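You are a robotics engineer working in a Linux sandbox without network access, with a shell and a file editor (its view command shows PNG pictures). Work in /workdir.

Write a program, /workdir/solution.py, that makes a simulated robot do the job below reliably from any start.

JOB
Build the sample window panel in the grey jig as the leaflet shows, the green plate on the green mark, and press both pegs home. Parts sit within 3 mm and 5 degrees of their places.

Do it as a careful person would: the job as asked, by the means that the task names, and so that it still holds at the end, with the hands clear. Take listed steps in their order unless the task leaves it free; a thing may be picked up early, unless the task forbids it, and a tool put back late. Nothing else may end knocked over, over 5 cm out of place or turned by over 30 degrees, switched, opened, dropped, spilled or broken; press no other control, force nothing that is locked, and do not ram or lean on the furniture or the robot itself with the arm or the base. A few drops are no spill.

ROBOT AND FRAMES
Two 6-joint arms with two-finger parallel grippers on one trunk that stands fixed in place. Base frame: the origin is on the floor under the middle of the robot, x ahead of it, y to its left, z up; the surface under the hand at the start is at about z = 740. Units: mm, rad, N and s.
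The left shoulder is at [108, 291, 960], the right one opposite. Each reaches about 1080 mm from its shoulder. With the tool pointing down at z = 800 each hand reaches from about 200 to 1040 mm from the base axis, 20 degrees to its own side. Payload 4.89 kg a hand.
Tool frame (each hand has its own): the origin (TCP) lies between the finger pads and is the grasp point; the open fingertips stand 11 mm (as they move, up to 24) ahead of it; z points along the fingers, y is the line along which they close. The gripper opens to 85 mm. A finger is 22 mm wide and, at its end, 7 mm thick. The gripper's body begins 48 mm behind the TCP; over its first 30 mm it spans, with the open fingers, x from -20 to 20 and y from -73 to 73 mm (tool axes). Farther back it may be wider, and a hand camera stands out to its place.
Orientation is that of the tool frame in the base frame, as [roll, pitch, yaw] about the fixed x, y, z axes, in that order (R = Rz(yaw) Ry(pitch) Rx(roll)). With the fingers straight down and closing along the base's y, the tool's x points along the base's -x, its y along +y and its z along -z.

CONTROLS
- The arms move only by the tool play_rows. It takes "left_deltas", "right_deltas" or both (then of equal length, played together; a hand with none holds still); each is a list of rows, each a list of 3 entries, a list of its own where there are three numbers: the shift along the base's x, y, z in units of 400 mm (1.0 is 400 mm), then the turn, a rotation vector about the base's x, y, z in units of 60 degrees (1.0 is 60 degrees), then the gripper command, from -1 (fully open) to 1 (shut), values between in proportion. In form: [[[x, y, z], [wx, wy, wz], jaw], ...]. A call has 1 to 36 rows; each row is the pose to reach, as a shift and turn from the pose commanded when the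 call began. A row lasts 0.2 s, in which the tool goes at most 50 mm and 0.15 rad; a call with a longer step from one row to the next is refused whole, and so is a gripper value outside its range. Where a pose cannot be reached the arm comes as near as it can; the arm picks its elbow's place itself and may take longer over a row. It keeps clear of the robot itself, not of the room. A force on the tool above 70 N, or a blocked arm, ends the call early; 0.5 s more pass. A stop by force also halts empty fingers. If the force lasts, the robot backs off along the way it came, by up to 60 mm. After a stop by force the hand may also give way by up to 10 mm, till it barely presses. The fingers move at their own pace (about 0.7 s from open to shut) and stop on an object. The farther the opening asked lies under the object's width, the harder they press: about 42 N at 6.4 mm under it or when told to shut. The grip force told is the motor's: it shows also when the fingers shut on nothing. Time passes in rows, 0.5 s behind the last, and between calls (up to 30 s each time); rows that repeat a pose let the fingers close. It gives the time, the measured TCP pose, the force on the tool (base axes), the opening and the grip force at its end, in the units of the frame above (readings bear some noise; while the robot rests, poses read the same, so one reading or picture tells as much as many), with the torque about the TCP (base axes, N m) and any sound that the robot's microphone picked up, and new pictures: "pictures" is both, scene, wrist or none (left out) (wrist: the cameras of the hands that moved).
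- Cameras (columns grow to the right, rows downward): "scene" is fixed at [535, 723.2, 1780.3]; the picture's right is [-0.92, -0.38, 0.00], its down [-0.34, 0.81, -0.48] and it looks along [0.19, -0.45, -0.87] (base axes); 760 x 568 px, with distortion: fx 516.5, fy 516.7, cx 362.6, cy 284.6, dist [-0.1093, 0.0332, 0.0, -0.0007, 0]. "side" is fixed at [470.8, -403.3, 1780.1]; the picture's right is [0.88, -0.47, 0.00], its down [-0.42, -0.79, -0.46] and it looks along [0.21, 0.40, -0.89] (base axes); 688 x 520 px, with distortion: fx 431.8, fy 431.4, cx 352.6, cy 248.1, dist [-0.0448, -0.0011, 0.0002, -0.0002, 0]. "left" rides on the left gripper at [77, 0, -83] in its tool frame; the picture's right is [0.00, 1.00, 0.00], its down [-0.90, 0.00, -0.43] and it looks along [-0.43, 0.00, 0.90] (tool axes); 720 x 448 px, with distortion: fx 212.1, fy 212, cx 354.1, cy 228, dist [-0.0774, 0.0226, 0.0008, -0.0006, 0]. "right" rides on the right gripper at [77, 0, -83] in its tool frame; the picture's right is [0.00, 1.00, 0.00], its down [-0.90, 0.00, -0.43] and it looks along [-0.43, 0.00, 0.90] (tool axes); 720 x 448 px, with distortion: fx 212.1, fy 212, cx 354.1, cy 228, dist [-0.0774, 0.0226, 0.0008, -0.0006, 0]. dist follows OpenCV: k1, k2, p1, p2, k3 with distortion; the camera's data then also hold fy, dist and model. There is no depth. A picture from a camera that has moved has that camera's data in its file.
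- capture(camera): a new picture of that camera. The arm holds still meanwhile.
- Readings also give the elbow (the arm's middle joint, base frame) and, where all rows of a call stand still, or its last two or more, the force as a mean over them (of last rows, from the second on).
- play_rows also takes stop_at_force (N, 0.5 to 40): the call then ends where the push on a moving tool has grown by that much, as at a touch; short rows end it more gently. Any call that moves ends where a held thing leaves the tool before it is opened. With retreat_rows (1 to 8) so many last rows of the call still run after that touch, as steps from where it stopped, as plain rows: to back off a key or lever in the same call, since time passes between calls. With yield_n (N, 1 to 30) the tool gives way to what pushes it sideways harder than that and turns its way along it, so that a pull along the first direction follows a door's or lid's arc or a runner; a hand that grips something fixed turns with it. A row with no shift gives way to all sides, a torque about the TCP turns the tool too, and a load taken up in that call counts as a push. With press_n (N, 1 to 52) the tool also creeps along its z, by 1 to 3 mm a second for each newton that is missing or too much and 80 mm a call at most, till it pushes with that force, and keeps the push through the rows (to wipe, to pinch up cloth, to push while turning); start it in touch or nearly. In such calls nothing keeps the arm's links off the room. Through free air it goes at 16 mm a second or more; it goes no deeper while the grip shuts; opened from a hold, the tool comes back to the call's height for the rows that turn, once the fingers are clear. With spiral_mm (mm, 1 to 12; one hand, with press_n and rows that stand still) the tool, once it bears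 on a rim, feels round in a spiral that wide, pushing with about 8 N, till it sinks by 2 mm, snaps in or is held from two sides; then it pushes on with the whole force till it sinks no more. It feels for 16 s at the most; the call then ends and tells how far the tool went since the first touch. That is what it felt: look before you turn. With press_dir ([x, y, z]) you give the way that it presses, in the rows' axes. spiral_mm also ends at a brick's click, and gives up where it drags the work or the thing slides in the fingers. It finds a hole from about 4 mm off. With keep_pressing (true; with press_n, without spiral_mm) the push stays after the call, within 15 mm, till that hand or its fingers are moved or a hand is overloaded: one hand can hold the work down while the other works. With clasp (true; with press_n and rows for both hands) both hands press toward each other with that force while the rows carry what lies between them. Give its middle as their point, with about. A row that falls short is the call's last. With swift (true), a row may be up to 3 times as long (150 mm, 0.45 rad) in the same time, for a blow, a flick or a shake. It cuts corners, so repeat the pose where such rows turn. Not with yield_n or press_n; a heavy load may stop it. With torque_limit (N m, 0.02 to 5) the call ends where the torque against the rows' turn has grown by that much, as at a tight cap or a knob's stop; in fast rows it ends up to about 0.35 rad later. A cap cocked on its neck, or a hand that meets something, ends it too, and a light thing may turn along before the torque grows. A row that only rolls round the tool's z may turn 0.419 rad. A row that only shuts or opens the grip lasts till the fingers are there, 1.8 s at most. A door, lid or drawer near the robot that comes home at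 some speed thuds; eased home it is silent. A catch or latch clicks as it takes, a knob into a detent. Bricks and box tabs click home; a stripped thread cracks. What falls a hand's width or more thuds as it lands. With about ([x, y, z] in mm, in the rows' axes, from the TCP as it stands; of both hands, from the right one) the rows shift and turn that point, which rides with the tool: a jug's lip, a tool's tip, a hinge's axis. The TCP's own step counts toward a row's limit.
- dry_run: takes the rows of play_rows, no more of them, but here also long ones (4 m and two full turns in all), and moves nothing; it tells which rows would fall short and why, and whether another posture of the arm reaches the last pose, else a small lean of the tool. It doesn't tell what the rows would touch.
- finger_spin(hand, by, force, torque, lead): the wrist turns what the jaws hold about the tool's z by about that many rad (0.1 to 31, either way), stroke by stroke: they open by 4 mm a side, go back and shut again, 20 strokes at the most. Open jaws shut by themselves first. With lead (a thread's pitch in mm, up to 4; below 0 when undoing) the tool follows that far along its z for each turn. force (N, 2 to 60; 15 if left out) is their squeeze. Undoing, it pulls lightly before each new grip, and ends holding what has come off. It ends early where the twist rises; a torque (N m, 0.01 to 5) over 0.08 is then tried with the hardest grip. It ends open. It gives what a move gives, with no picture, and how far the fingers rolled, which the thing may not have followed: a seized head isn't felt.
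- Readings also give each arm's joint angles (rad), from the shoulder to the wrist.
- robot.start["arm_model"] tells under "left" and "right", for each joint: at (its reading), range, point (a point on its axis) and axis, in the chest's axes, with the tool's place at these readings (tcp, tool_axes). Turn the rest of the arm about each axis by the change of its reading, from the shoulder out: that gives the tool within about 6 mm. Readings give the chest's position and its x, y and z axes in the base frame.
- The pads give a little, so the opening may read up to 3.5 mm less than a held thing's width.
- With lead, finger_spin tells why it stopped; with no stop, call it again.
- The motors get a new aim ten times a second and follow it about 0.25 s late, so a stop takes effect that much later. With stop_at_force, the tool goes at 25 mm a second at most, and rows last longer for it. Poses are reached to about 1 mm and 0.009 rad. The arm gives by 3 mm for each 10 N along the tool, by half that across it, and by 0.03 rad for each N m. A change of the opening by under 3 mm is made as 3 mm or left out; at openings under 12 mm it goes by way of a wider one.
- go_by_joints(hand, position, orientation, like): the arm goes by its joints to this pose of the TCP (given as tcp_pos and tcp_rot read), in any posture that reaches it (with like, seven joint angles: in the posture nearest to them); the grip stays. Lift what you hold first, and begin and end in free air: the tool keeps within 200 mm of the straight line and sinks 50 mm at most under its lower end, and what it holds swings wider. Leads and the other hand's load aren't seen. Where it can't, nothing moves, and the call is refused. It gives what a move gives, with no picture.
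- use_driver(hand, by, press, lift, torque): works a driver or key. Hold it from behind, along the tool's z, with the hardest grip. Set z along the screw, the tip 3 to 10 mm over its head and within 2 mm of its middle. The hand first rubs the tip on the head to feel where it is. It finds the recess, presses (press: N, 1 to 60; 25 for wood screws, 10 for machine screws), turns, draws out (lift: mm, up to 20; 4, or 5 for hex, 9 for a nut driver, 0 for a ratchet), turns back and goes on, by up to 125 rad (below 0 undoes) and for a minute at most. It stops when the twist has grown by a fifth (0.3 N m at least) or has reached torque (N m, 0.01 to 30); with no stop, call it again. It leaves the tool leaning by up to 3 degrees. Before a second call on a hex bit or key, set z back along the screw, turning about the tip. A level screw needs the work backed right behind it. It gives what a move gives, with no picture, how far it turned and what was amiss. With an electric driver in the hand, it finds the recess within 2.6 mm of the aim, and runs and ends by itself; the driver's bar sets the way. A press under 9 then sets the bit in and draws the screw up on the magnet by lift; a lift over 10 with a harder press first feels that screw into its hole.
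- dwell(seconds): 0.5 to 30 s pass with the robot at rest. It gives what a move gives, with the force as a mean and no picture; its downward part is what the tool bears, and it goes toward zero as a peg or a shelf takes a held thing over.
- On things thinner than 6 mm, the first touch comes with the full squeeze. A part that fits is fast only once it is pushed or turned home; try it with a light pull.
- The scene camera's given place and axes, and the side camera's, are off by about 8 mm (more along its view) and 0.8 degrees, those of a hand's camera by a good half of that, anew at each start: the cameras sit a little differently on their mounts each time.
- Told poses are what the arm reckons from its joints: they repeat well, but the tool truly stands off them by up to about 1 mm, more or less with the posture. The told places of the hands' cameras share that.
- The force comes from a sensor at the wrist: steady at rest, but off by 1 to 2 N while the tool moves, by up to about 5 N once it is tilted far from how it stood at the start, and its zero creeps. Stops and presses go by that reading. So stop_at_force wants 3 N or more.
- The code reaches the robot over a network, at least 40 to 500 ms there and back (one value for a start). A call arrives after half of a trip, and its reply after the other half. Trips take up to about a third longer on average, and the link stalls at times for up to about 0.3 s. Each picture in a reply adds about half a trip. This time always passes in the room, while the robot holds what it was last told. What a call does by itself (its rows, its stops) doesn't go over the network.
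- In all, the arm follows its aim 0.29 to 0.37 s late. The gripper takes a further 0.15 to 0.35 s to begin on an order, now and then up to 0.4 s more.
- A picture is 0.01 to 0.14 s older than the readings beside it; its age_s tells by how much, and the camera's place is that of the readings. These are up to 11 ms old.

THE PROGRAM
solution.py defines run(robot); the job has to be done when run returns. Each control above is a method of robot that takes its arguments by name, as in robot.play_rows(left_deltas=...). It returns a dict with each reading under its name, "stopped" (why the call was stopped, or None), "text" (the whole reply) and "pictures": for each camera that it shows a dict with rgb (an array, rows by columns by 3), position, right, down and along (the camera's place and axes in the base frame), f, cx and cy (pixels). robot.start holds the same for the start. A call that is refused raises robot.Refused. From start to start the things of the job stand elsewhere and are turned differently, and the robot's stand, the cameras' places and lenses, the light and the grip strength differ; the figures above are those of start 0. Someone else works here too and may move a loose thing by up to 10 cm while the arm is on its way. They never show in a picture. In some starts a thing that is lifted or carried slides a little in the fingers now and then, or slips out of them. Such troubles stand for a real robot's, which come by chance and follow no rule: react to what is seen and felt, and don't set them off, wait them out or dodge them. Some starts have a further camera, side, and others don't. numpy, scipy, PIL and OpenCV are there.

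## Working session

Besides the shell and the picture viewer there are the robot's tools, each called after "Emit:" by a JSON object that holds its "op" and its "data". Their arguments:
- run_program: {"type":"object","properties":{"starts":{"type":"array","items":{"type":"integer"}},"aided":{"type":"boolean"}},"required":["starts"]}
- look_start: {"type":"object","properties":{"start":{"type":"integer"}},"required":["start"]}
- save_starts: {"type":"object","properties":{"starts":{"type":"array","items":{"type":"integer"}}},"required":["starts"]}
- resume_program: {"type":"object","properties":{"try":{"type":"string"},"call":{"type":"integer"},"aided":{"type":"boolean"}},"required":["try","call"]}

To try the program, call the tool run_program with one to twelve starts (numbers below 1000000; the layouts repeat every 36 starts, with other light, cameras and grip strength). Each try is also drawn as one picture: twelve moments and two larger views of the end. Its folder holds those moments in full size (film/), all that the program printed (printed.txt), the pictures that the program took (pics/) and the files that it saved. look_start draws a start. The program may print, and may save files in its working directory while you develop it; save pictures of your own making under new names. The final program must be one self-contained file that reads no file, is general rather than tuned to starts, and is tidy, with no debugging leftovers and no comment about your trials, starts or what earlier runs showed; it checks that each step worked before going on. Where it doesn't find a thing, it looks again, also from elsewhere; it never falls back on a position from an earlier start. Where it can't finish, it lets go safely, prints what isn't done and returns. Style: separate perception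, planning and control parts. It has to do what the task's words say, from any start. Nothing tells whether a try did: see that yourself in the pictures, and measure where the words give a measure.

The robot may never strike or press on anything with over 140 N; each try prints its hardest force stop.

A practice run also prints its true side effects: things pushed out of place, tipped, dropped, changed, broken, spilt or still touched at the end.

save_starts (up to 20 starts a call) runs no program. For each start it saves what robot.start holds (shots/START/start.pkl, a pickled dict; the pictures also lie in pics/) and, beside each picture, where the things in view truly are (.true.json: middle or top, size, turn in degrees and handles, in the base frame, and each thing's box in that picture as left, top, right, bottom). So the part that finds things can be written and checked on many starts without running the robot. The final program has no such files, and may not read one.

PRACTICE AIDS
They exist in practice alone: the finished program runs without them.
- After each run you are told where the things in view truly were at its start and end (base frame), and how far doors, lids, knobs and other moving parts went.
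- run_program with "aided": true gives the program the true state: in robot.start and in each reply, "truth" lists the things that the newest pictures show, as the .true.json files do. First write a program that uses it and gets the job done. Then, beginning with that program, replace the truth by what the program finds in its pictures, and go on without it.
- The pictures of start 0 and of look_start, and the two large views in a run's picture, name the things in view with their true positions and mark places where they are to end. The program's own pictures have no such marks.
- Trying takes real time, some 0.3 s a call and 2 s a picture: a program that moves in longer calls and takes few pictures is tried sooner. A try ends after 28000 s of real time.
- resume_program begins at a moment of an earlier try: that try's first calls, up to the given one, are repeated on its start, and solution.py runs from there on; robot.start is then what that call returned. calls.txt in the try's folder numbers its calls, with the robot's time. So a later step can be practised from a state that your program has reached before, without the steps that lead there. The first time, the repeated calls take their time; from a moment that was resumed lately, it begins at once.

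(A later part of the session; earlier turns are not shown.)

```bash
cd /workdir && cat src/g_planning.py
```

```text
def aimed_at(point, distance, yaw=0.0, pitch=0.0):
    """The tool pose from which the hand's camera sees a point that far away, in the free half of its picture."""
    return tool_pose(point, yaw, pitch) @ pose(-CAMERA_AT - Z * distance)


DETOURS = (0, 0), (30, 0), (30, 70), (30, -90), (90, 0), (90, 160), (90, -150), (170, 0), (170, 250)  # higher, nearer


def clearance(scene, points, radii=0.0, without=None, enough=30.0):
    """How far spheres stay from the table and from all on it, but for one part."""
    radii = np.broadcast_to(radii, len(points))
    least = min(enough, (points[:, 2] - radii).min() - scene.table_z)
    middle = points.mean(0)
    spread = (norm(points - middle, axis=1) + radii).max()
    for body in scene.bodies + [Body(LEAFLET, scene.jig.T)]:
        to_body = inv(body.T)
        if body is without or box_distance(body.shape.hull, apply(to_body, [middle]))[0] > spread + least:
            continue
        local = apply(to_body, points)
        near = box_distance(body.shape.hull, local) - radii < least
        if near.any():
            least = min(least, (box_distance(body.shape.boxes, local[near]) - radii[near]).min())
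    return least


def arm_clearance(scene, arm, tool, opening, without=None):
    """How far the hand and the wrist stay from everything but one part."""
    hand = clearance(scene, apply(tool, hand_bulk(round(opening))), without=without)
    return min(hand, clearance(scene, *arm.kinematics.wrist_spheres(tool), without) - 8)


def part_clearance(scene, part, T):
    return clearance(scene, apply(T, part.shape.bulk), without=part)


def within_reach(arm, tool, spare=10.0):
    """The pose itself, or the nearest one in line with the arm's base that it reaches."""
    inward = unit((arm.kinematics.base - tool[:3, 3]) * [1, 1, 0])
    for distance in sorted(np.arange(-150, 400, 5.0), key=abs):
        if arm.kinematics.solve(shifted(tool, inward * distance))[2] >= spare:
            return shifted(tool, inward * distance)
    return tool


def plan_route(scene, arm, start, goal, opening, held=None, hold=None):
    """Rows that take the hand, with what it holds, to a pose without touching anything; None if there are none."""
    def room(tool):
        hand = arm_clearance(scene, arm, tool, opening, held)
        return min(hand, part_clearance(scene, held, tool @ hold)) if held else hand

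    def waypoint(tool, z, pull):
        inward = unit((arm.kinematics.base - tool[:3, 3]) * [1, 1, 0])
        return within_reach(arm, shifted(tool, Z * (z - tool[2, 3]) + inward * pull))

    need = min(20.0, room(start) - 1, room(goal) - 1)
    top = max(start[2, 3], goal[2, 3])
    detours = [[]] + [[waypoint(start, top + lift, pull), waypoint(goal, top + lift, pull)] for lift, pull in DETOURS]
    for detour in detours:
        stops = [start] + detour + [goal]
        rows = [T for a, b in zip(stops, stops[1:]) if norm(difference(a, b)) > 1e-6 for T in arm.kinematics.line(a, b)]
        if all(arm.kinematics.solve(T)[2] > 0 for T in rows) and all(room(T) >= need for T in rows):
            return rows
    return None


def parking(arm):
    return tool_pose(np.array([420, 540, 1050]) * arm.kinematics.mirror)


Grasp = namedtuple("Grasp", "tool width opening face cost")  # in the part's frame; face: the side the hand comes from
Move = namedtuple("Move", "arm part grasp start goal cost final")
Stroke = namedtuple("Stroke", "arm tool way")
LIFT = 85.0  # how far a part is raised to clear its neighbours
PEG_PROUD = 11.0  # how far a peg stands out of its hole till it is pressed
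TOLERANCE = 3.0


def beam_grasps(kind, fetching):
    """Ways to hold a beam, or the board by a rail. Those for fetching it need not be fit for seating it."""
    sites, depths, pitches = [(s, 0, abs(s) / 14) for s in (0, -18, 18, -36, 36)], {28.0: 0, 16.0: 2.5}, (0, 8, 16, 24)
    if kind is SHEATHING:
        sites, depths, pitches = [(s, side * 80.75, abs(s) / 14) for s in (0, -25, 25) for side in (-1, 1)], {7.5: 0}, (0, 10)
    elif kind is BLOCKS and not fetching:
        sites, depths, pitches = sites[:3], {11.0: 0}, (0, 8)
    leans = [(sign * pitch, 0) for pitch in pitches + (34, 45) * fetching for sign in (1, -1)][1:]
    if fetching:
        leans += [(pitch, roll) for pitch in (0, -20, 20, -35, 35) for roll in (-8, 8, -15, 15, -22, 22)]
    for quarter in range(4 if fetching else 1):
        side = pose(rotation=expm(X * quarter * np.pi / 2))
        width, height = np.abs(kind.shape.size @ side[:3, 1:3])
        width = 38.5 if kind is SHEATHING else width
        for (x, y, site_cost), depth, (pitch, roll), yaw, gap in itertools.product(sites, depths, leans, (0, np.pi), (5, 3)):
            tool = tool_pose((x, y, height / 2 - depth), yaw, rad(pitch), rad(roll)) @ pose((0, 0, -finger_tip(width)))
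            opening = (width + 2 * gap) / np.cos(rad(roll)) + 1.5 * depth * np.sin(rad(abs(roll)))
            cost = site_cost + depths[depth] + abs(pitch) / 6 + abs(roll) / 2.5 + (gap < 5)
            if opening < 85:
                yield Grasp(side @ tool, width, opening, side[:3, 2], cost)


def peg_grasps(fetching):
    """Ways to hold a lying peg. To seat it: by its head, so leaning that the camera will look down on it.

    To fetch it, it may also be held from the other side, by its shank, or end to end.
    """
    head, thickness = apply(PEG_LYING, X * (PEG_HEAD / 2 - 1 - PEG.end)), PEG.size[1]
    ways = [(head, 0, thickness, lean, 0, abs(lean - 42) / 5) for lean in (42, 48, 35)]
    if fetching:
        sites = [(head, 0, thickness, 0)] + [(apply(PEG_LYING, X * x), 0, 2 * PEG_SHANK_RADIUS, x / 2) for x in (7, 13)]
        sites += [((0, y, head[2]), 90, PEG.size[0], 2 + abs(y) / 3) for y in (0, -5, 5)]
        leans = itertools.product((0, -12, 12, -24, 24, -35, 35, -45, 45, -52, 52), (0, -9, 9), (0, -16, 16))
        ways = [(site, yaw + skew, width, lean, roll, cost + abs(lean) / 12 + abs(roll) / 3 + abs(skew) / 4)
                for (lean, roll, skew), (site, yaw, width, cost) in itertools.product(leans, sites) if not (yaw and roll)]
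    for (site, yaw, width, lean, roll, cost), back, gap in itertools.product(ways, range(1 + fetching), (7, 4.5)):
        pitch, aside = rad(lean) * (-1) ** back, np.clip(lean / 10, -4, 4) * (-1) ** back
        low = (11 - abs(aside)) * abs(np.sin(pitch)) + (width / 2 + gap + 8) * abs(np.sin(rad(roll))) * np.cos(pitch)
        ahead = (site[2] - 2 - low) / np.cos(pitch)
        tool = tool_pose(site, rad(yaw) + back * np.pi, pitch, rad(roll)) @ pose((-aside, 0, ahead - finger_tip(width)))
        yield Grasp(inv(PEG_LYING) @ tool, width, width + 2 * gap, None, cost + 0.1 * back + (gap < 7))


@functools.lru_cache(maxsize=None)
def grasps_of(kind, fetching):
    return sorted(peg_grasps(fetching) if kind is PEGS else beam_grasps(kind, fetching), key=lambda grasp: grasp.cost)


def way_out(T, grasp):
    """The direction in which the open hand leaves a part at T."""
    return Z if grasp.face is None else T[:3, :3] @ grasp.face


def hold_of(grasp, tool=None):
    """The part's pose in the tool frame once the pads have squared it up; tool is where they truly shut on it."""
    held = inv(grasp.tool if tool is None else tool)
    across = grasp.tool[:3, 1] if grasp.face is None else np.rint(grasp.tool[:3, 1] * 0.75)
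    site = apply(held @ grasp.tool, Z * finger_tip(grasp.width))
    return nudged(pose(site), np.r_[0, -site[1], 0, turn_between(held[:3, :3] @ across, Y)]) @ pose(-site) @ held


def can_work_at(scene, arm, part, tool, opening, out=Z):
    """Whether the hand can come to a pose against the direction out, open that wide, and rise from it again."""
    poses = [shifted(tool, offset) for offset in (0, out * 25, out * LIFT, Z * LIFT)]
    return (all(arm.kinematics.reaches(T, 6) for T in poses)
            and all(arm_clearance(scene, arm, T, opening, part) > (0.3 if part.kind is PEGS else 1.2) for T in poses))


def release_height(part):
    """How far above its seat a part is let go. The fingers do not fit into a bay, nor under a peg's head."""
    return {BLOCKS: 16.0, PEGS: PEG_PROUD + 2}.get(part.kind, 0.0)


def can_release(scene, arm, part, grasp, goal, hold, final):
    tool = shifted(goal, Z * release_height(part) * final) @ inv(hold)
    return can_work_at(scene, arm, part, tool, grasp.width + 8, way_out(goal, grasp))


def can_come_to(scene, arm, grasp, T):
    """Whether the open hand has a way between its parking place and a part at T."""
    hover = shifted(T @ grasp.tool, way_out(T, grasp) * LIFT)
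    return plan_route(scene, arm, parking(arm), hover, grasp.opening) is not None


def can_carry(scene, move):
    arm, part, grasp = move[:3]
    hold = hold_of(grasp)
    ends = [shifted(tool, Z * LIFT) for tool in (move.start @ grasp.tool, move.goal @ inv(hold))]
    return (can_release(scene, arm, part, grasp, move.goal, hold, move.final)
            and plan_route(scene, arm, *ends, grasp.width, part, hold) is not None and can_come_to(scene, arm, grasp, move.goal))


def plan_direct(scene, arms, part, start, goals, final):
    """The best single move of a part from start to one of the goal poses, or None."""
    if min(part_clearance(scene, part, shifted(start, Z * rise)) for rise in (15, 35, 60)) < -4:
        return None
    for grasp in grasps_of(part.kind, not final):
        pick = start @ grasp.tool
        if pick[2, 2] > -0.55 or all(goal[2, :3] @ grasp.tool[:3, 2] > -0.5 for goal in goals):
            continue
        if any(norm(difference(pick, failed) * [1, 1, 1, 60, 60, 60]) < 16 for failed in scene.failed_picks):
            continue
        able = [arm for arm in arms if arm.kinematics.reaches(pick)]
        if not able or box_distance(part.shape.boxes, apply(grasp.tool, hand_bulk(round(grasp.opening)))).min() < 1:
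            continue
        hold, out = hold_of(grasp), way_out(start, grasp)
        able = [arm for arm in able if can_work_at(scene, arm, part, pick, grasp.opening, out)]
        options = []
        for arm, goal in itertools.product(able, goals):
            place = goal @ inv(hold)
            if place[2, 2] < -0.5 and arm.kinematics.reaches(place):
                turn = abs(arm.kinematics.solve(pick)[1] - arm.kinematics.solve(place)[1])
                options.append((turn + norm(place[:3, 3] - arm.kinematics.base) / 300, arm, goal))
        if options and part_clearance(scene, part, shifted(pick @ hold, Z * LIFT)) > 3:
            able = [arm for arm in {option[1] for option in options} if can_come_to(scene, arm, grasp, start)]
            for _, arm, goal in sorted(options, key=lambda option: option[0]):
                move = Move(arm, part, grasp, start, goal, grasp.cost, final)
                if arm in able and can_carry(scene, move):
                    return move
    return None


# How a beam may rest on the table, by the number of quarter turns in the hand that bring it upright from there.
RESTS = [[np.zeros(3)], [Y * np.pi / 2, -Y * np.pi / 2], [X * np.pi / 2, -X * np.pi / 2, X * np.pi]]


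def staging_places(scene, part, turns=0):
    """Free places on the table in front of the jig, where both arms reach a part."""
    yaws = (90, -90, 60, -60, 120, -120) + (0, 180, 30, -30, 150, -150) * (turns == 1 or part.kind is PEGS)
    for y, yaw, rest in itertools.product((0, 120, -120, 240, -240), yaws, RESTS[turns]):
        foot = scene.jig.T @ flat_pose(-235, y, -JIG_THICKNESS, rad(yaw))
        height = np.abs(expm(rest)[2]) @ part.shape.size / 2
        T = foot @ pose(Z * height, expm(rest)) if turns else lying(part.shape, foot)
        around = apply(T, part.shape.bulk) * [1, 1, 0] + Z * (scene.table_z + 30)
        if clearance(scene, around, without=part) > 25:
            yield T


def rests_of(part):
    return range(1 if part.kind is PEGS else len(RESTS))


def plan_aside(scene, arms, part):
    """A move that only takes a part out of the way, or None."""
    for turns in rests_of(part):
        move = plan_direct(scene, arms, part, part.T, list(staging_places(scene, part, turns)), False)
        if move:
            return move
    return None


def plan_move(scene, arms, part, goals, start=None, most_turns=2):
    """The next move of a part toward one of its goals: straight there, or first to a better place or way up."""
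    start = part.T if start is None else start
    best = None
    if part.kind is SHEATHING or is_level(part.shape, start):
        best = plan_direct(scene, arms, part, start, goals, True)
    if part.kind is SHEATHING or (best and best.cost < 5):
        return best
    for turns in range(1 if best or part.kind is PEGS else most_turns + 1):
        places = list(itertools.islice(staging_places(scene, part, turns), 26)) if most_turns >= 0 else []
        for _ in range(8):
            fetch = plan_direct(scene, arms, part, start, places, False) if places else None
            if not fetch:
                break
            onward = plan_move(scene, arms, part, goals, fetch.goal, turns - 1)
            if onward and (turns or onward.cost < 5):
                cost = fetch.cost + onward.cost + 4
                return best if best and best.cost <= cost else fetch._replace(cost=cost)
            places = [place for place in places if place is not fetch.goal]
    return best


def plan_drag(scene, arms, part):
    """A stroke of the shut fingers that slides a part to where it has most room, or None.

    A beam is drawn along by its top. A peg would roll away under that, so it is pushed from behind.
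    """
    def gap(shift):
        points = apply(shifted(part.T, shift + Z * 3), part.shape.bulk)
        return min(box_distance(body.shape.boxes, apply(inv(body.T), points)).min() for body in obstacles)

    def worth(shift):
        return min(gap(shift), 30) - min(norm(part.centre + shift - arm.kinematics.base) for arm in arms) / 10

    underside = apply(part.T, part.shape.bulk)[:, 2].min()
    obstacles = [body for body in scene.others(part) + [Body(LEAFLET, scene.jig.T)]
                 if apply(body.T, body.shape.bulk)[:, 2].max() > underside + 5]
    column = part.centre + Z * np.arange(0, 200, 0.5)[:, None]
    top = column[np.argmax(box_distance(part.shape.boxes, apply(inv(part.T), column)) > 0)]
    shifts = [shift for shift in circle(22, 12) + circle(45, 12) if min(gap(shift / 2), gap(shift)) > min(gap(0), 5) - 2]
    for shift in sorted(shifts, key=worth, reverse=True)[:14]:
        start, way = top, shift
        if part.kind is PEGS:
            start, way = part.centre - Z * 8 - 36 * unit(shift), shift + 18 * unit(shift)
        for pitch, turn, arm in itertools.product(rad([0, 20, 35]), rad([0, 90, -90]), arms):
            tool = tool_pose(start, arm.kinematics.heading_to(start) + turn, pitch) @ pose(-Z * finger_tip(0))
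            tool = shifted(tool, Z * 11 * np.sin(pitch))
            if all(can_work_at(scene, arm, part, shifted(tool, way * share + Z * 3), 0) for share in (0, 0.5, 1)):
                return Stroke(arm, tool, way)
    return None


def seats_of(scene, kind):
    """The poses in which a next part of this kind belongs, from the measured parts that take it."""
    def spanning(a, b):
        """The pose midway between two points, its x axis from the first to the second."""
        return flat_pose(*(a + b)[:2] / 2, kind.shape.size[2] / 2, np.arctan2(*(b - a)[1::-1]))

    def notch(part, distance, axis, side):
        """The middle of the floor of that notch of a seated part which lies on the given side."""
        floors = [(end * distance, TIMBER_WIDTH / 2 - NOTCH_DEPTH, 0) for end in (-1, 1)]
        return max(apply(inv(scene.jig.T) @ part.T, floors), key=lambda point: point[axis] * side)

    def in_order(parts, axis):
        return sorted(parts, key=lambda part: (inv(scene.jig.T) @ part.T)[axis, 3])

    if kind in (SOLE, HEAD):
        seats = [flat_pose(0, 0, 0, np.pi * (kind is SOLE)) @ pose((0, -PLATE_AT, TIMBER_HEIGHT / 2))]
    elif kind is STUDS:
        plates = in_order(scene.seated(SOLE, HEAD), 1)
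        seats = [spanning(*[notch(plate, STUD_AT, 0, side) for plate in plates][::side]) for side in (1, -1)]
    elif kind is TRIMMERS:
        studs = in_order(scene.seated(STUDS), 0)
        seats = [spanning(*[notch(stud, TRIMMER_AT, 1, side) for stud in studs]) for side in (1, -1)]
    elif kind is BLOCKS:
        frame = [(inv(scene.jig.T) @ part.T)[:3, 3] for part in scene.seated(SOLE, HEAD, TRIMMERS)]
        x = np.mean([(inv(scene.jig.T) @ stud.T)[0, 3] for stud in scene.seated(STUDS)])
        seats = [flat_pose(x, np.mean([p[1] for p in frame if p[1] * side > 0]), kind.shape.size[2] / 2) for side in (1, -1)]
    elif kind is PEGS:
        holes = apply(inv(scene.jig.T) @ scene.seated(SHEATHING)[0].T, [(s * PLATE_AT, 0, 0) for s in (-1, 1)])
        home = pose(Z * (PANEL_HEIGHT + (PEG_HEAD - PEG_SHANK) / 2), expm(Y * np.pi / 2))
        seats = [flat_pose(*hole[:2], 0, yaw) @ home for hole in holes for yaw in rad(np.arange(0, 360, 30))]
    else:
        holes = [(inv(scene.jig.T) @ plate.T)[:3, 3] for plate in scene.seated(SOLE, HEAD)]
        seats = [shifted(spanning(*holes), Z * TIMBER_HEIGHT)]
    seats = [scene.jig.T @ seat for seat in seats]
    seats = [seat for seat in seats if all(norm(seat[:3, 3] - part.centre) > 30 for part in scene.seated(kind))]
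    return seats if kind.shape in (PLATE, STUD, PEG) else seats + [seat @ HALF_TURN for seat in seats]


def ends_of(shape, T):
    """Two points toward the ends of a beam's top, or a peg's head and tip."""
    x, _, z = shape.size / 2
    return apply(T, [(-x, 0, 0), (x, 0, 0)] if shape is PEG else [(25 - x, 0, z), (x - 25, 0, z)])


def off_seat(part, seat):
    """How far the two ends of a part lie from where they belong."""
    return ends_of(part.shape, part.T) - ends_of(part.shape, seat)


def seat_taken(scene, part, partly):
    """The free seat in which a part lies, or None. With partly, it may be cocked in there and not right down."""
    depth = {PLATE: POCKET_DEPTH, PEG: PEG_SHANK - 3, BOARD: 0}.get(part.shape, TIMBER_HEIGHT)
    leeway = [7, 7, depth - 4] if partly and depth else TOLERANCE
    return next((seat for seat in seats_of(scene, part.kind) if (np.abs(off_seat(part, seat)) < leeway).all()), None)


def board_shift(scene, shift):
    """As much of a shift as one hole of the board can make. A first peg leaves it little play lengthwise."""
    axes = scene.seated(SHEATHING)[0].T[:3, :3]
    return axes @ (shift @ axes * [0.3 if scene.seated(PEGS) else 1, 1, 0])


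def board_misfit(scene, hole):
    """How far the board has to be drawn to bring one of its holes over the plate's."""
    return board_shift(scene, min((plate.centre - hole for plate in scene.seated(SOLE, HEAD)), key=norm))


def dab_pattern(spread):
    """Level offsets at which to feel for a hole, from the middle outward."""
    return [np.zeros(3)] + circle(spread / 2, 6) + circle(spread, 12)


class Entry:
    """Poses of a part that is cocked over a close seat, so that the bottom corner toward a given point leads."""

    def __init__(self, part, seat, toward):
        self.seat, self.length = seat, part.shape.size[0]
        self.rim = POCKET_DEPTH if part.shape is PLATE else TIMBER_HEIGHT
        self.signs = np.where(apply(inv(seat), toward)[:2] < 0, -1, 1)
        self.corner = part.shape.size / 2 * [*self.signs, -1]
        self.outward = (seat[:3, :2] * self.signs).T

    def pose(self, along, across, depth, rise=0.0, roll=0.0):
        """The corner lies that far outward of its place and under the rim; the other end is raised by rise."""
        turn = expm([-self.signs[1] * roll, self.signs[0] * rise / self.length, 0])
        return self.seat @ pose(self.corner + [*self.signs * [along, across], self.rim - depth], turn) @ pose(-self.corner)


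def straight(start, end, count=3, rest=3):
    """Poses in even steps from start to end, and some more in which the arm comes to rest."""
    return [nudged(start, difference(end, start) * min(i / count, 1)) for i in range(1, count + rest + 1)]


def rocking(start, end, length, sway=1.7, stride=1.3):
    """Poses that walk a part down a close fit from start to end.

    An end that rubs on its wall catches there. So the part is leaned against each end wall in turn,
    and only its free end is lowered.
    """
    step = difference(end, start)
    strokes = int(np.ceil(max(norm(step[:3]) / stride, 2)))
    rows, tilt = [start], 0.0
    for i in range(strokes):
        side = (-1) ** i
        rows += straight(rows[-1], nudged(start, step * i / strokes) @ on_foot(side * sway, tilt), 2, 0)
        tilt = -side * stride / length
        rows += straight(rows[-1], nudged(start, step * (i + 1) / strokes) @ on_foot(side * sway, tilt), 1, 1)
    return rows[1:] + straight(rows[-1], end, 2, 2)


def on_foot(shift, tilt):
    """A lengthwise shift of a part's underside, and a tilt about it."""
    return pose((shift, 0, -TIMBER_HEIGHT / 2), expm(Y * tilt)) @ pose(Z * TIMBER_HEIGHT / 2)
```

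```bash
cd /workdir && cat src/m_control.py src/z_job.py
```

```text
# ======================================================================================
# Control: one arm with its gripper and camera
# ======================================================================================

COMPLIANCE = np.array([0.15, 0.15, 0.3])  # mm for each N, in the tool's axes


class Trouble(Exception):
    """A step did not work out."""


class Dropped(Trouble):
    """A part has left the fingers."""


class Link:
    """The robot and its newest readings."""

    def __init__(self, robot):
        self.robot, self.readings = robot, dict(robot.start)

    def call(self, name, **arguments):
        try:
            reply = getattr(self.robot, name)(**arguments)
        except self.robot.Refused as refusal:
            raise Trouble(f"{name} was refused: {refusal}") from refusal
        self.readings.update(reply)
        return reply


class Arm:
    """Rows count from the commanded pose, which is not told: aim keeps track of it."""

    def __init__(self, link, side):
        self.link, self.side = link, side
        self.kinematics = Kinematics(link.readings["arm_model"][side], np.array(link.readings["chest position"]))
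        self.mount = Mount()
        self.jaw = 1 - 2 * min(self.opening, 85.0) / 85
        self.aim, self.landings = self.tool, 1
        self.free_force = self.force
        self.held, self.hold = None, None  # the part in the fingers, and its pose in the tool frame
        self.watch = None

    def reading(self, name):
        return self.link.readings[f"{self.side}_{name}"]

    @property
    def told_tool(self):
        return pose(self.reading("tcp_pos"), Rotation.from_euler("xyz", self.reading("tcp_rot")).as_matrix())

    @property
    def tool(self):
        return self.mount.arm_error @ self.told_tool

    @property
    def pads(self):
        return self.tool @ pose(Z * 9)

    def take(self, part, hold):
        self.held, self.hold, part.T = part, hold, self.tool @ hold

    def set_error(self, error):
        """Takes on how the poses that this arm tells are off."""
        self.aim = error @ inv(self.mount.arm_error) @ self.aim
        self.mount.arm_error = error

    @property
    def opening(self):
        return float(self.reading("grip_width"))

    @property
    def force(self):
        return np.array(self.reading("contact_force"))

    @property
    def push(self):
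        """The force that has come up since the last move through free air."""
        return self.force - self.free_force

    def play(self, poses, **options):
        """Plays tool poses as rows. Tells why the robot stopped early, if it did."""
        stopped = None
        while poses and not stopped:
            turns = [norm(difference(T, self.aim)[3:]) for T in poses[:36]]
            count = next((i + 1 for i, turn in enumerate(turns) if turn > 2.8), len(turns))
            steps = [difference(T, self.aim) for T in poses[:count]]
            rows = [[(s[:3] / 400).tolist(), (s[3:] / rad(60)).tolist(), float(self.jaw)] for s in steps]
            stopped = self.link.call("play_rows", **{f"{self.side}_deltas": rows}, **options)["stopped"]
            self.aim, poses = poses[count - 1], poses[count:]
        axes = self.tool[:3, :3]
        unloaded = shifted(self.tool, -axes @ (COMPLIANCE * (self.push @ axes)))
        if stopped or "press_n" in options or norm(difference(unloaded, self.aim)[:3]) > 4:
            self.aim, self.landings = unloaded, 1
        if self.held:
            self.held.T = self.tool @ self.hold
            if self.opening < 6 or "left the tool" in (stopped or ""):
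                lost, self.held = self.held, None
                raise Dropped(f"the {lost.kind.name} has slipped out of the fingers")
        return stopped

    def follow(self, poses):
        """Plays rows through free air. Each landing there tells a little more of the commanded pose."""
        stopped = self.play(poses)
        if stopped:
            raise Trouble(f"the {self.side} arm was stopped: {stopped}")
        self.free_force = self.force
        self.landings = min(self.landings + 1, 8)
        self.aim = nudged(self.aim, difference(self.tool, self.aim) / self.landings)

    def move(self, goal, shift=45.0):
        self.follow(self.kinematics.line(self.aim, goal, shift))

    def feel(self, goal, force, step=5.0):
        """Goes toward a pose till the push grows by force. Tells whether it met something."""
        return bool(self.play(self.kinematics.line(self.aim, goal, step, ease=False), stop_at_force=force))

    def ask_opening(self, width):
        """Sets the opening that the next rows carry."""
        self.jaw = float(np.clip(1 - 2 * width / 85, -1, 1))

    def set_opening(self, width):
        self.ask_opening(width)
        self.play([self.aim])

    def look(self):
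        picture = self.link.call("capture", camera=self.side)["pictures"][self.side]
        fingers_hide = self.held is None or self.held.shape in (BOARD, PEG)
        return View(picture, self.mount, self.told_tool, gripper_boxes(self.opening)[:None if fingers_hide else 2])


# ======================================================================================
# The job
# ======================================================================================

FLOOR_GUESS = 740.0 + JIG_THICKNESS
# Tool poses as x, y, z, yaw, pitch, roll (mm, degrees): in the base frame, then from the jig's middle.
JIG_SEARCH = [(660, 90, 1030, 0, 12, 0), (700, 200, 1050, -90, 10, 0), (560, -60, 1080, 20, 15, 0)]
JIG_VIEWS = [(-20, 0, 200, 0, -20, 0), (20, 0, 230, 90, 0, 0), (170, 100, 260, 0, 0, -12), (20, 10, 230, -90, 0, 0)]
BENCH_VIEWS = {
    "left": [(-60, 370, 320, -90, 0, 0), (230, 400, 290, -90, 0, 12), (200, 400, 290, 0, 10, 0), (-90, 450, 320, 0, 0, 0)],
    "right": [(0, -470, 300, 90, 0, 0), (140, -520, 280, 0, 5, 0), (-80, -420, 300, 0, 0, 0)],
}
# Views round a place: turn, distance, height over the table, pitch.
RING_VIEWS = [(0, 0, 320, 0)] + [(turn, 130, 215, 12) for turn in (-140, -75, 0, 75, 140)]
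MOST_SETBACKS, MOST_ACTIONS = 14, 70
STEPS = [(SOLE, HEAD), (STUDS,), (TRIMMERS,), (BLOCKS,), (SHEATHING,), (PEGS,)]


def listed_pose(entry, origin=np.eye(4)):
    return origin @ tool_pose(entry[:3], *rad(entry[3:]))


def mirrored(entry):
    x, y, z, yaw, pitch, roll = entry
    return x, -y, z, -yaw, pitch, -roll


class Job(Skills):
    def __init__(self, robot):
        super().__init__(robot)
        self.setbacks, self.frame_checked = 0, True

    @property
    def variation(self):
        """-1, 0 or 1, changing with each setback, so that a search is not repeated from the very same places."""
        return (self.setbacks + 1) % 3 - 1

    def survey(self):
        """Finds the jig, fits both hand cameras to it, and finds the parts."""
        views, jig = [], None
        for entry in JIG_SEARCH:
            views.append(self.look_from(self.left, listed_pose(entry)))
            jig = find_jig(views[-1:], FLOOR_GUESS) or find_jig(views, FLOOR_GUESS)
            if jig:
                break
        else:
            raise Trouble("the jig was not found")
        jig.T = flat_pose(*jig.T[:3, 3], yaw_of(jig.T))
        self.scene = Scene(jig)
        for arm in self.arms:
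            entries = JIG_VIEWS if arm is self.left else [mirrored(entry) for entry in JIG_VIEWS]
            own = [self.look_from(arm, listed_pose(entry, jig.T)) for entry in entries]
            seen = jig if arm is self.left else Body(JIG, jig.T)
            if calibrate(arm.mount, own, seen) < 0.6:
                raise Trouble(f"the {arm.side} camera could not be fitted to the jig")
            arm.set_error(jig.T @ inv(seen.T))
            views += own + [self.look_from(arm, listed_pose(entry, jig.T)) for entry in BENCH_VIEWS[arm.side]]
        for kind in (SHEATHING, STUDS, SOLE, HEAD, TRIMMERS, BLOCKS, PEG_STAND):
            self.scene.discover(kind, views)
        for part in self.scene.parts:
            self.scene.refit(part, nearest_views(views, part), 4)

    def find_missing(self, kinds):
        """Looks over the bench anew while parts of these kinds are not known."""
        views, origin = [], shifted(self.scene.jig.T, self.variation * np.array([60, 90, 0]))
        for arm in self.arms:
            if any(self.scene.missing(kind) for kind in kinds):
                arm.ask_opening(85)
                views += self.views_from(arm, [listed_pose(entry, origin) for entry in BENCH_VIEWS[arm.side]])
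                for kind in kinds:
                    self.scene.discover(kind, views)
        for kind in kinds:
            if self.scene.missing(kind):
                raise Trouble(f"a {kind.name} was not found")

    def views_from(self, arm, tools):
        """Pictures from those of these poses that the hand can get to."""
        views = []
        for tool in tools:
            with contextlib.suppress(NoWay):
                views.append(self.look_from(arm, tool))
        return views

    def inspect(self, arm):
        """Measures anew what the next part will go on, with the camera of the hand that will add it."""
        views = self.view_jig(arm)
        for part in self.scene.seated(SHEATHING) or self.scene.seated(SOLE, HEAD, STUDS, TRIMMERS):
            if not self.is_seen_home(part, part.seat, views, part.kind is SHEATHING) and not self.scene.seated(PEGS):
                self.confirm(arm, part, part.seat)
        self.frame_checked = True

    def search_near(self, kind, place):
        """Views a place from several sides, and takes stock of what lies there."""
        arm, heading = self.nearest_arm(place)
        arm.ask_opening(85)
        tools, lowest = [], max([0] + [apply(part.T, part.shape.bulk)[:, 2].max() + 80 for part in self.scene.parts])
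        for turn, radius, height, pitch in RING_VIEWS:
            tool = tool_pose([*place[:2], max(self.scene.table_z + height, lowest)], heading + rad(turn + 20 * self.variation), rad(pitch))
            tools.append(shifted(tool, radius * unit(tool[:3, 0] * [1, 1, 0])))
        views = self.views_from(arm, tools)
        self.scene.review(views, place, kind)
        if kind is PEGS and kind in self.step and self.scene.missing(PEGS):
            for seat in seats_of(self.scene, PEGS)[::12]:
                self.scene.discover_standing(seat, self.view_hole(seat))
            if self.scene.missing(PEGS):
                self.scene.discover_fallen_peg(views, place)

    def recover(self, trouble):
        """Frees the hands after a step that failed, and finds out where the part that it was about has got to."""
        part = self.part
        self.frame_checked = False
        if isinstance(trouble, Dropped):
            self.scene.parts.remove(part)
        self.back_off()
        if any(arm.held for arm in self.arms):
            self.put_aside()
        elif part:
            self.search_near(part.kind, part.centre)
            for found in self.scene.loose(part.kind) if part.kind in self.step else []:
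                seat = seat_taken(self.scene, found, not isinstance(trouble, NotHome))
                if seat is not None:
                    self.confirm(self.nearest_arm(found.centre)[0], found, seat)

    @property
    def step(self):
        """The kinds of the first step that is not done."""
        return next((kinds for kinds in STEPS if len(self.scene.seated(*kinds)) < sum(kind.count for kind in kinds)), ())

    def plan_seating(self, part):
        return plan_move(self.scene, self.arms, part, seats_of(self.scene, part.kind))

    def plan_clearing(self, part):
        return plan_aside(self.scene, self.arms, part)

    def make_room(self, part):
        """Takes a neighbour away from a part that the fingers cannot get round, or else drags it into the open."""
        self.part = part
        self.scene.failed_picks.clear()
        clearing = next(filter(None, map(self.plan_clearing, self.scene.neighbours(part))), None)
        if clearing:
            return self.transfer(clearing, self.plan_clearing)
        stroke = plan_drag(self.scene, self.arms, part)
        if not stroke:
            raise Trouble(f"no hand can take the {part.kind.name}")
        self.drag(stroke)
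        self.search_near(part.kind, part.centre)

    def move_next(self, parts):
        """Brings one of these parts nearer to its seat, first any that has fallen."""
        strays = [part for part in parts if self.scene.is_stray(part)]
        move = min(filter(None, map(self.plan_seating, strays or parts)), key=lambda move: move.cost, default=None)
        if not move or sum(norm(tool[:3, 3] - move.part.centre) < 70 for tool in self.scene.failed_picks) > 1:
            return self.make_room(move.part if move else (strays or parts)[0])
        if move.final and not strays and (move.part.kind in (SHEATHING, PEGS) or not self.frame_checked):
            self.inspect(move.arm)
        self.transfer(move, self.plan_seating)

    def advance(self):
        """Does the next thing that the job needs."""
        if any(self.scene.missing(kind) for kind in self.step):
            self.find_missing(self.step)
        else:
            self.move_next(self.scene.loose(*self.step))

    def build(self):
        self.survey()
        pending = None
        for _ in range(MOST_ACTIONS):
            try:
                if pending:
                    self.recover(pending)
                elif self.step:
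                    self.advance()
                else:
                    return
                pending = None
            except (Trouble, ValueError) as trouble:  # the latter from a fit that had nothing to go on
                log("TROUBLE", trouble if isinstance(trouble, Trouble) else __import__("traceback").format_exc())
                pending, self.setbacks = trouble, self.setbacks + 1
                if self.setbacks > MOST_SETBACKS:
                    raise

    def withdraw(self):
        """Leaves the hands empty and clear of the work."""
        with contextlib.suppress(Trouble):
            self.back_off()
            if any(arm.held for arm in self.arms):
                self.put_aside()
        for arm in self.arms:
            with contextlib.suppress(Trouble):
                self.park(arm)

    def undone(self):
        done = [part.kind for part in self.scene.seated()] if self.scene else []
        return [f"{kind.count - done.count(kind)} x {kind.name}" for kinds in STEPS for kind in kinds if done.count(kind) < kind.count]


def run(robot):
    job = Job(robot)
    try:
        job.build()
    except (Trouble, ValueError) as trouble:
        print("Stopped:", trouble)
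    finally:
        if job.scene:
            job.withdraw()
        print("Not in place: " + ", ".join(job.undone()) if job.undone() else "The panel is built.")
```

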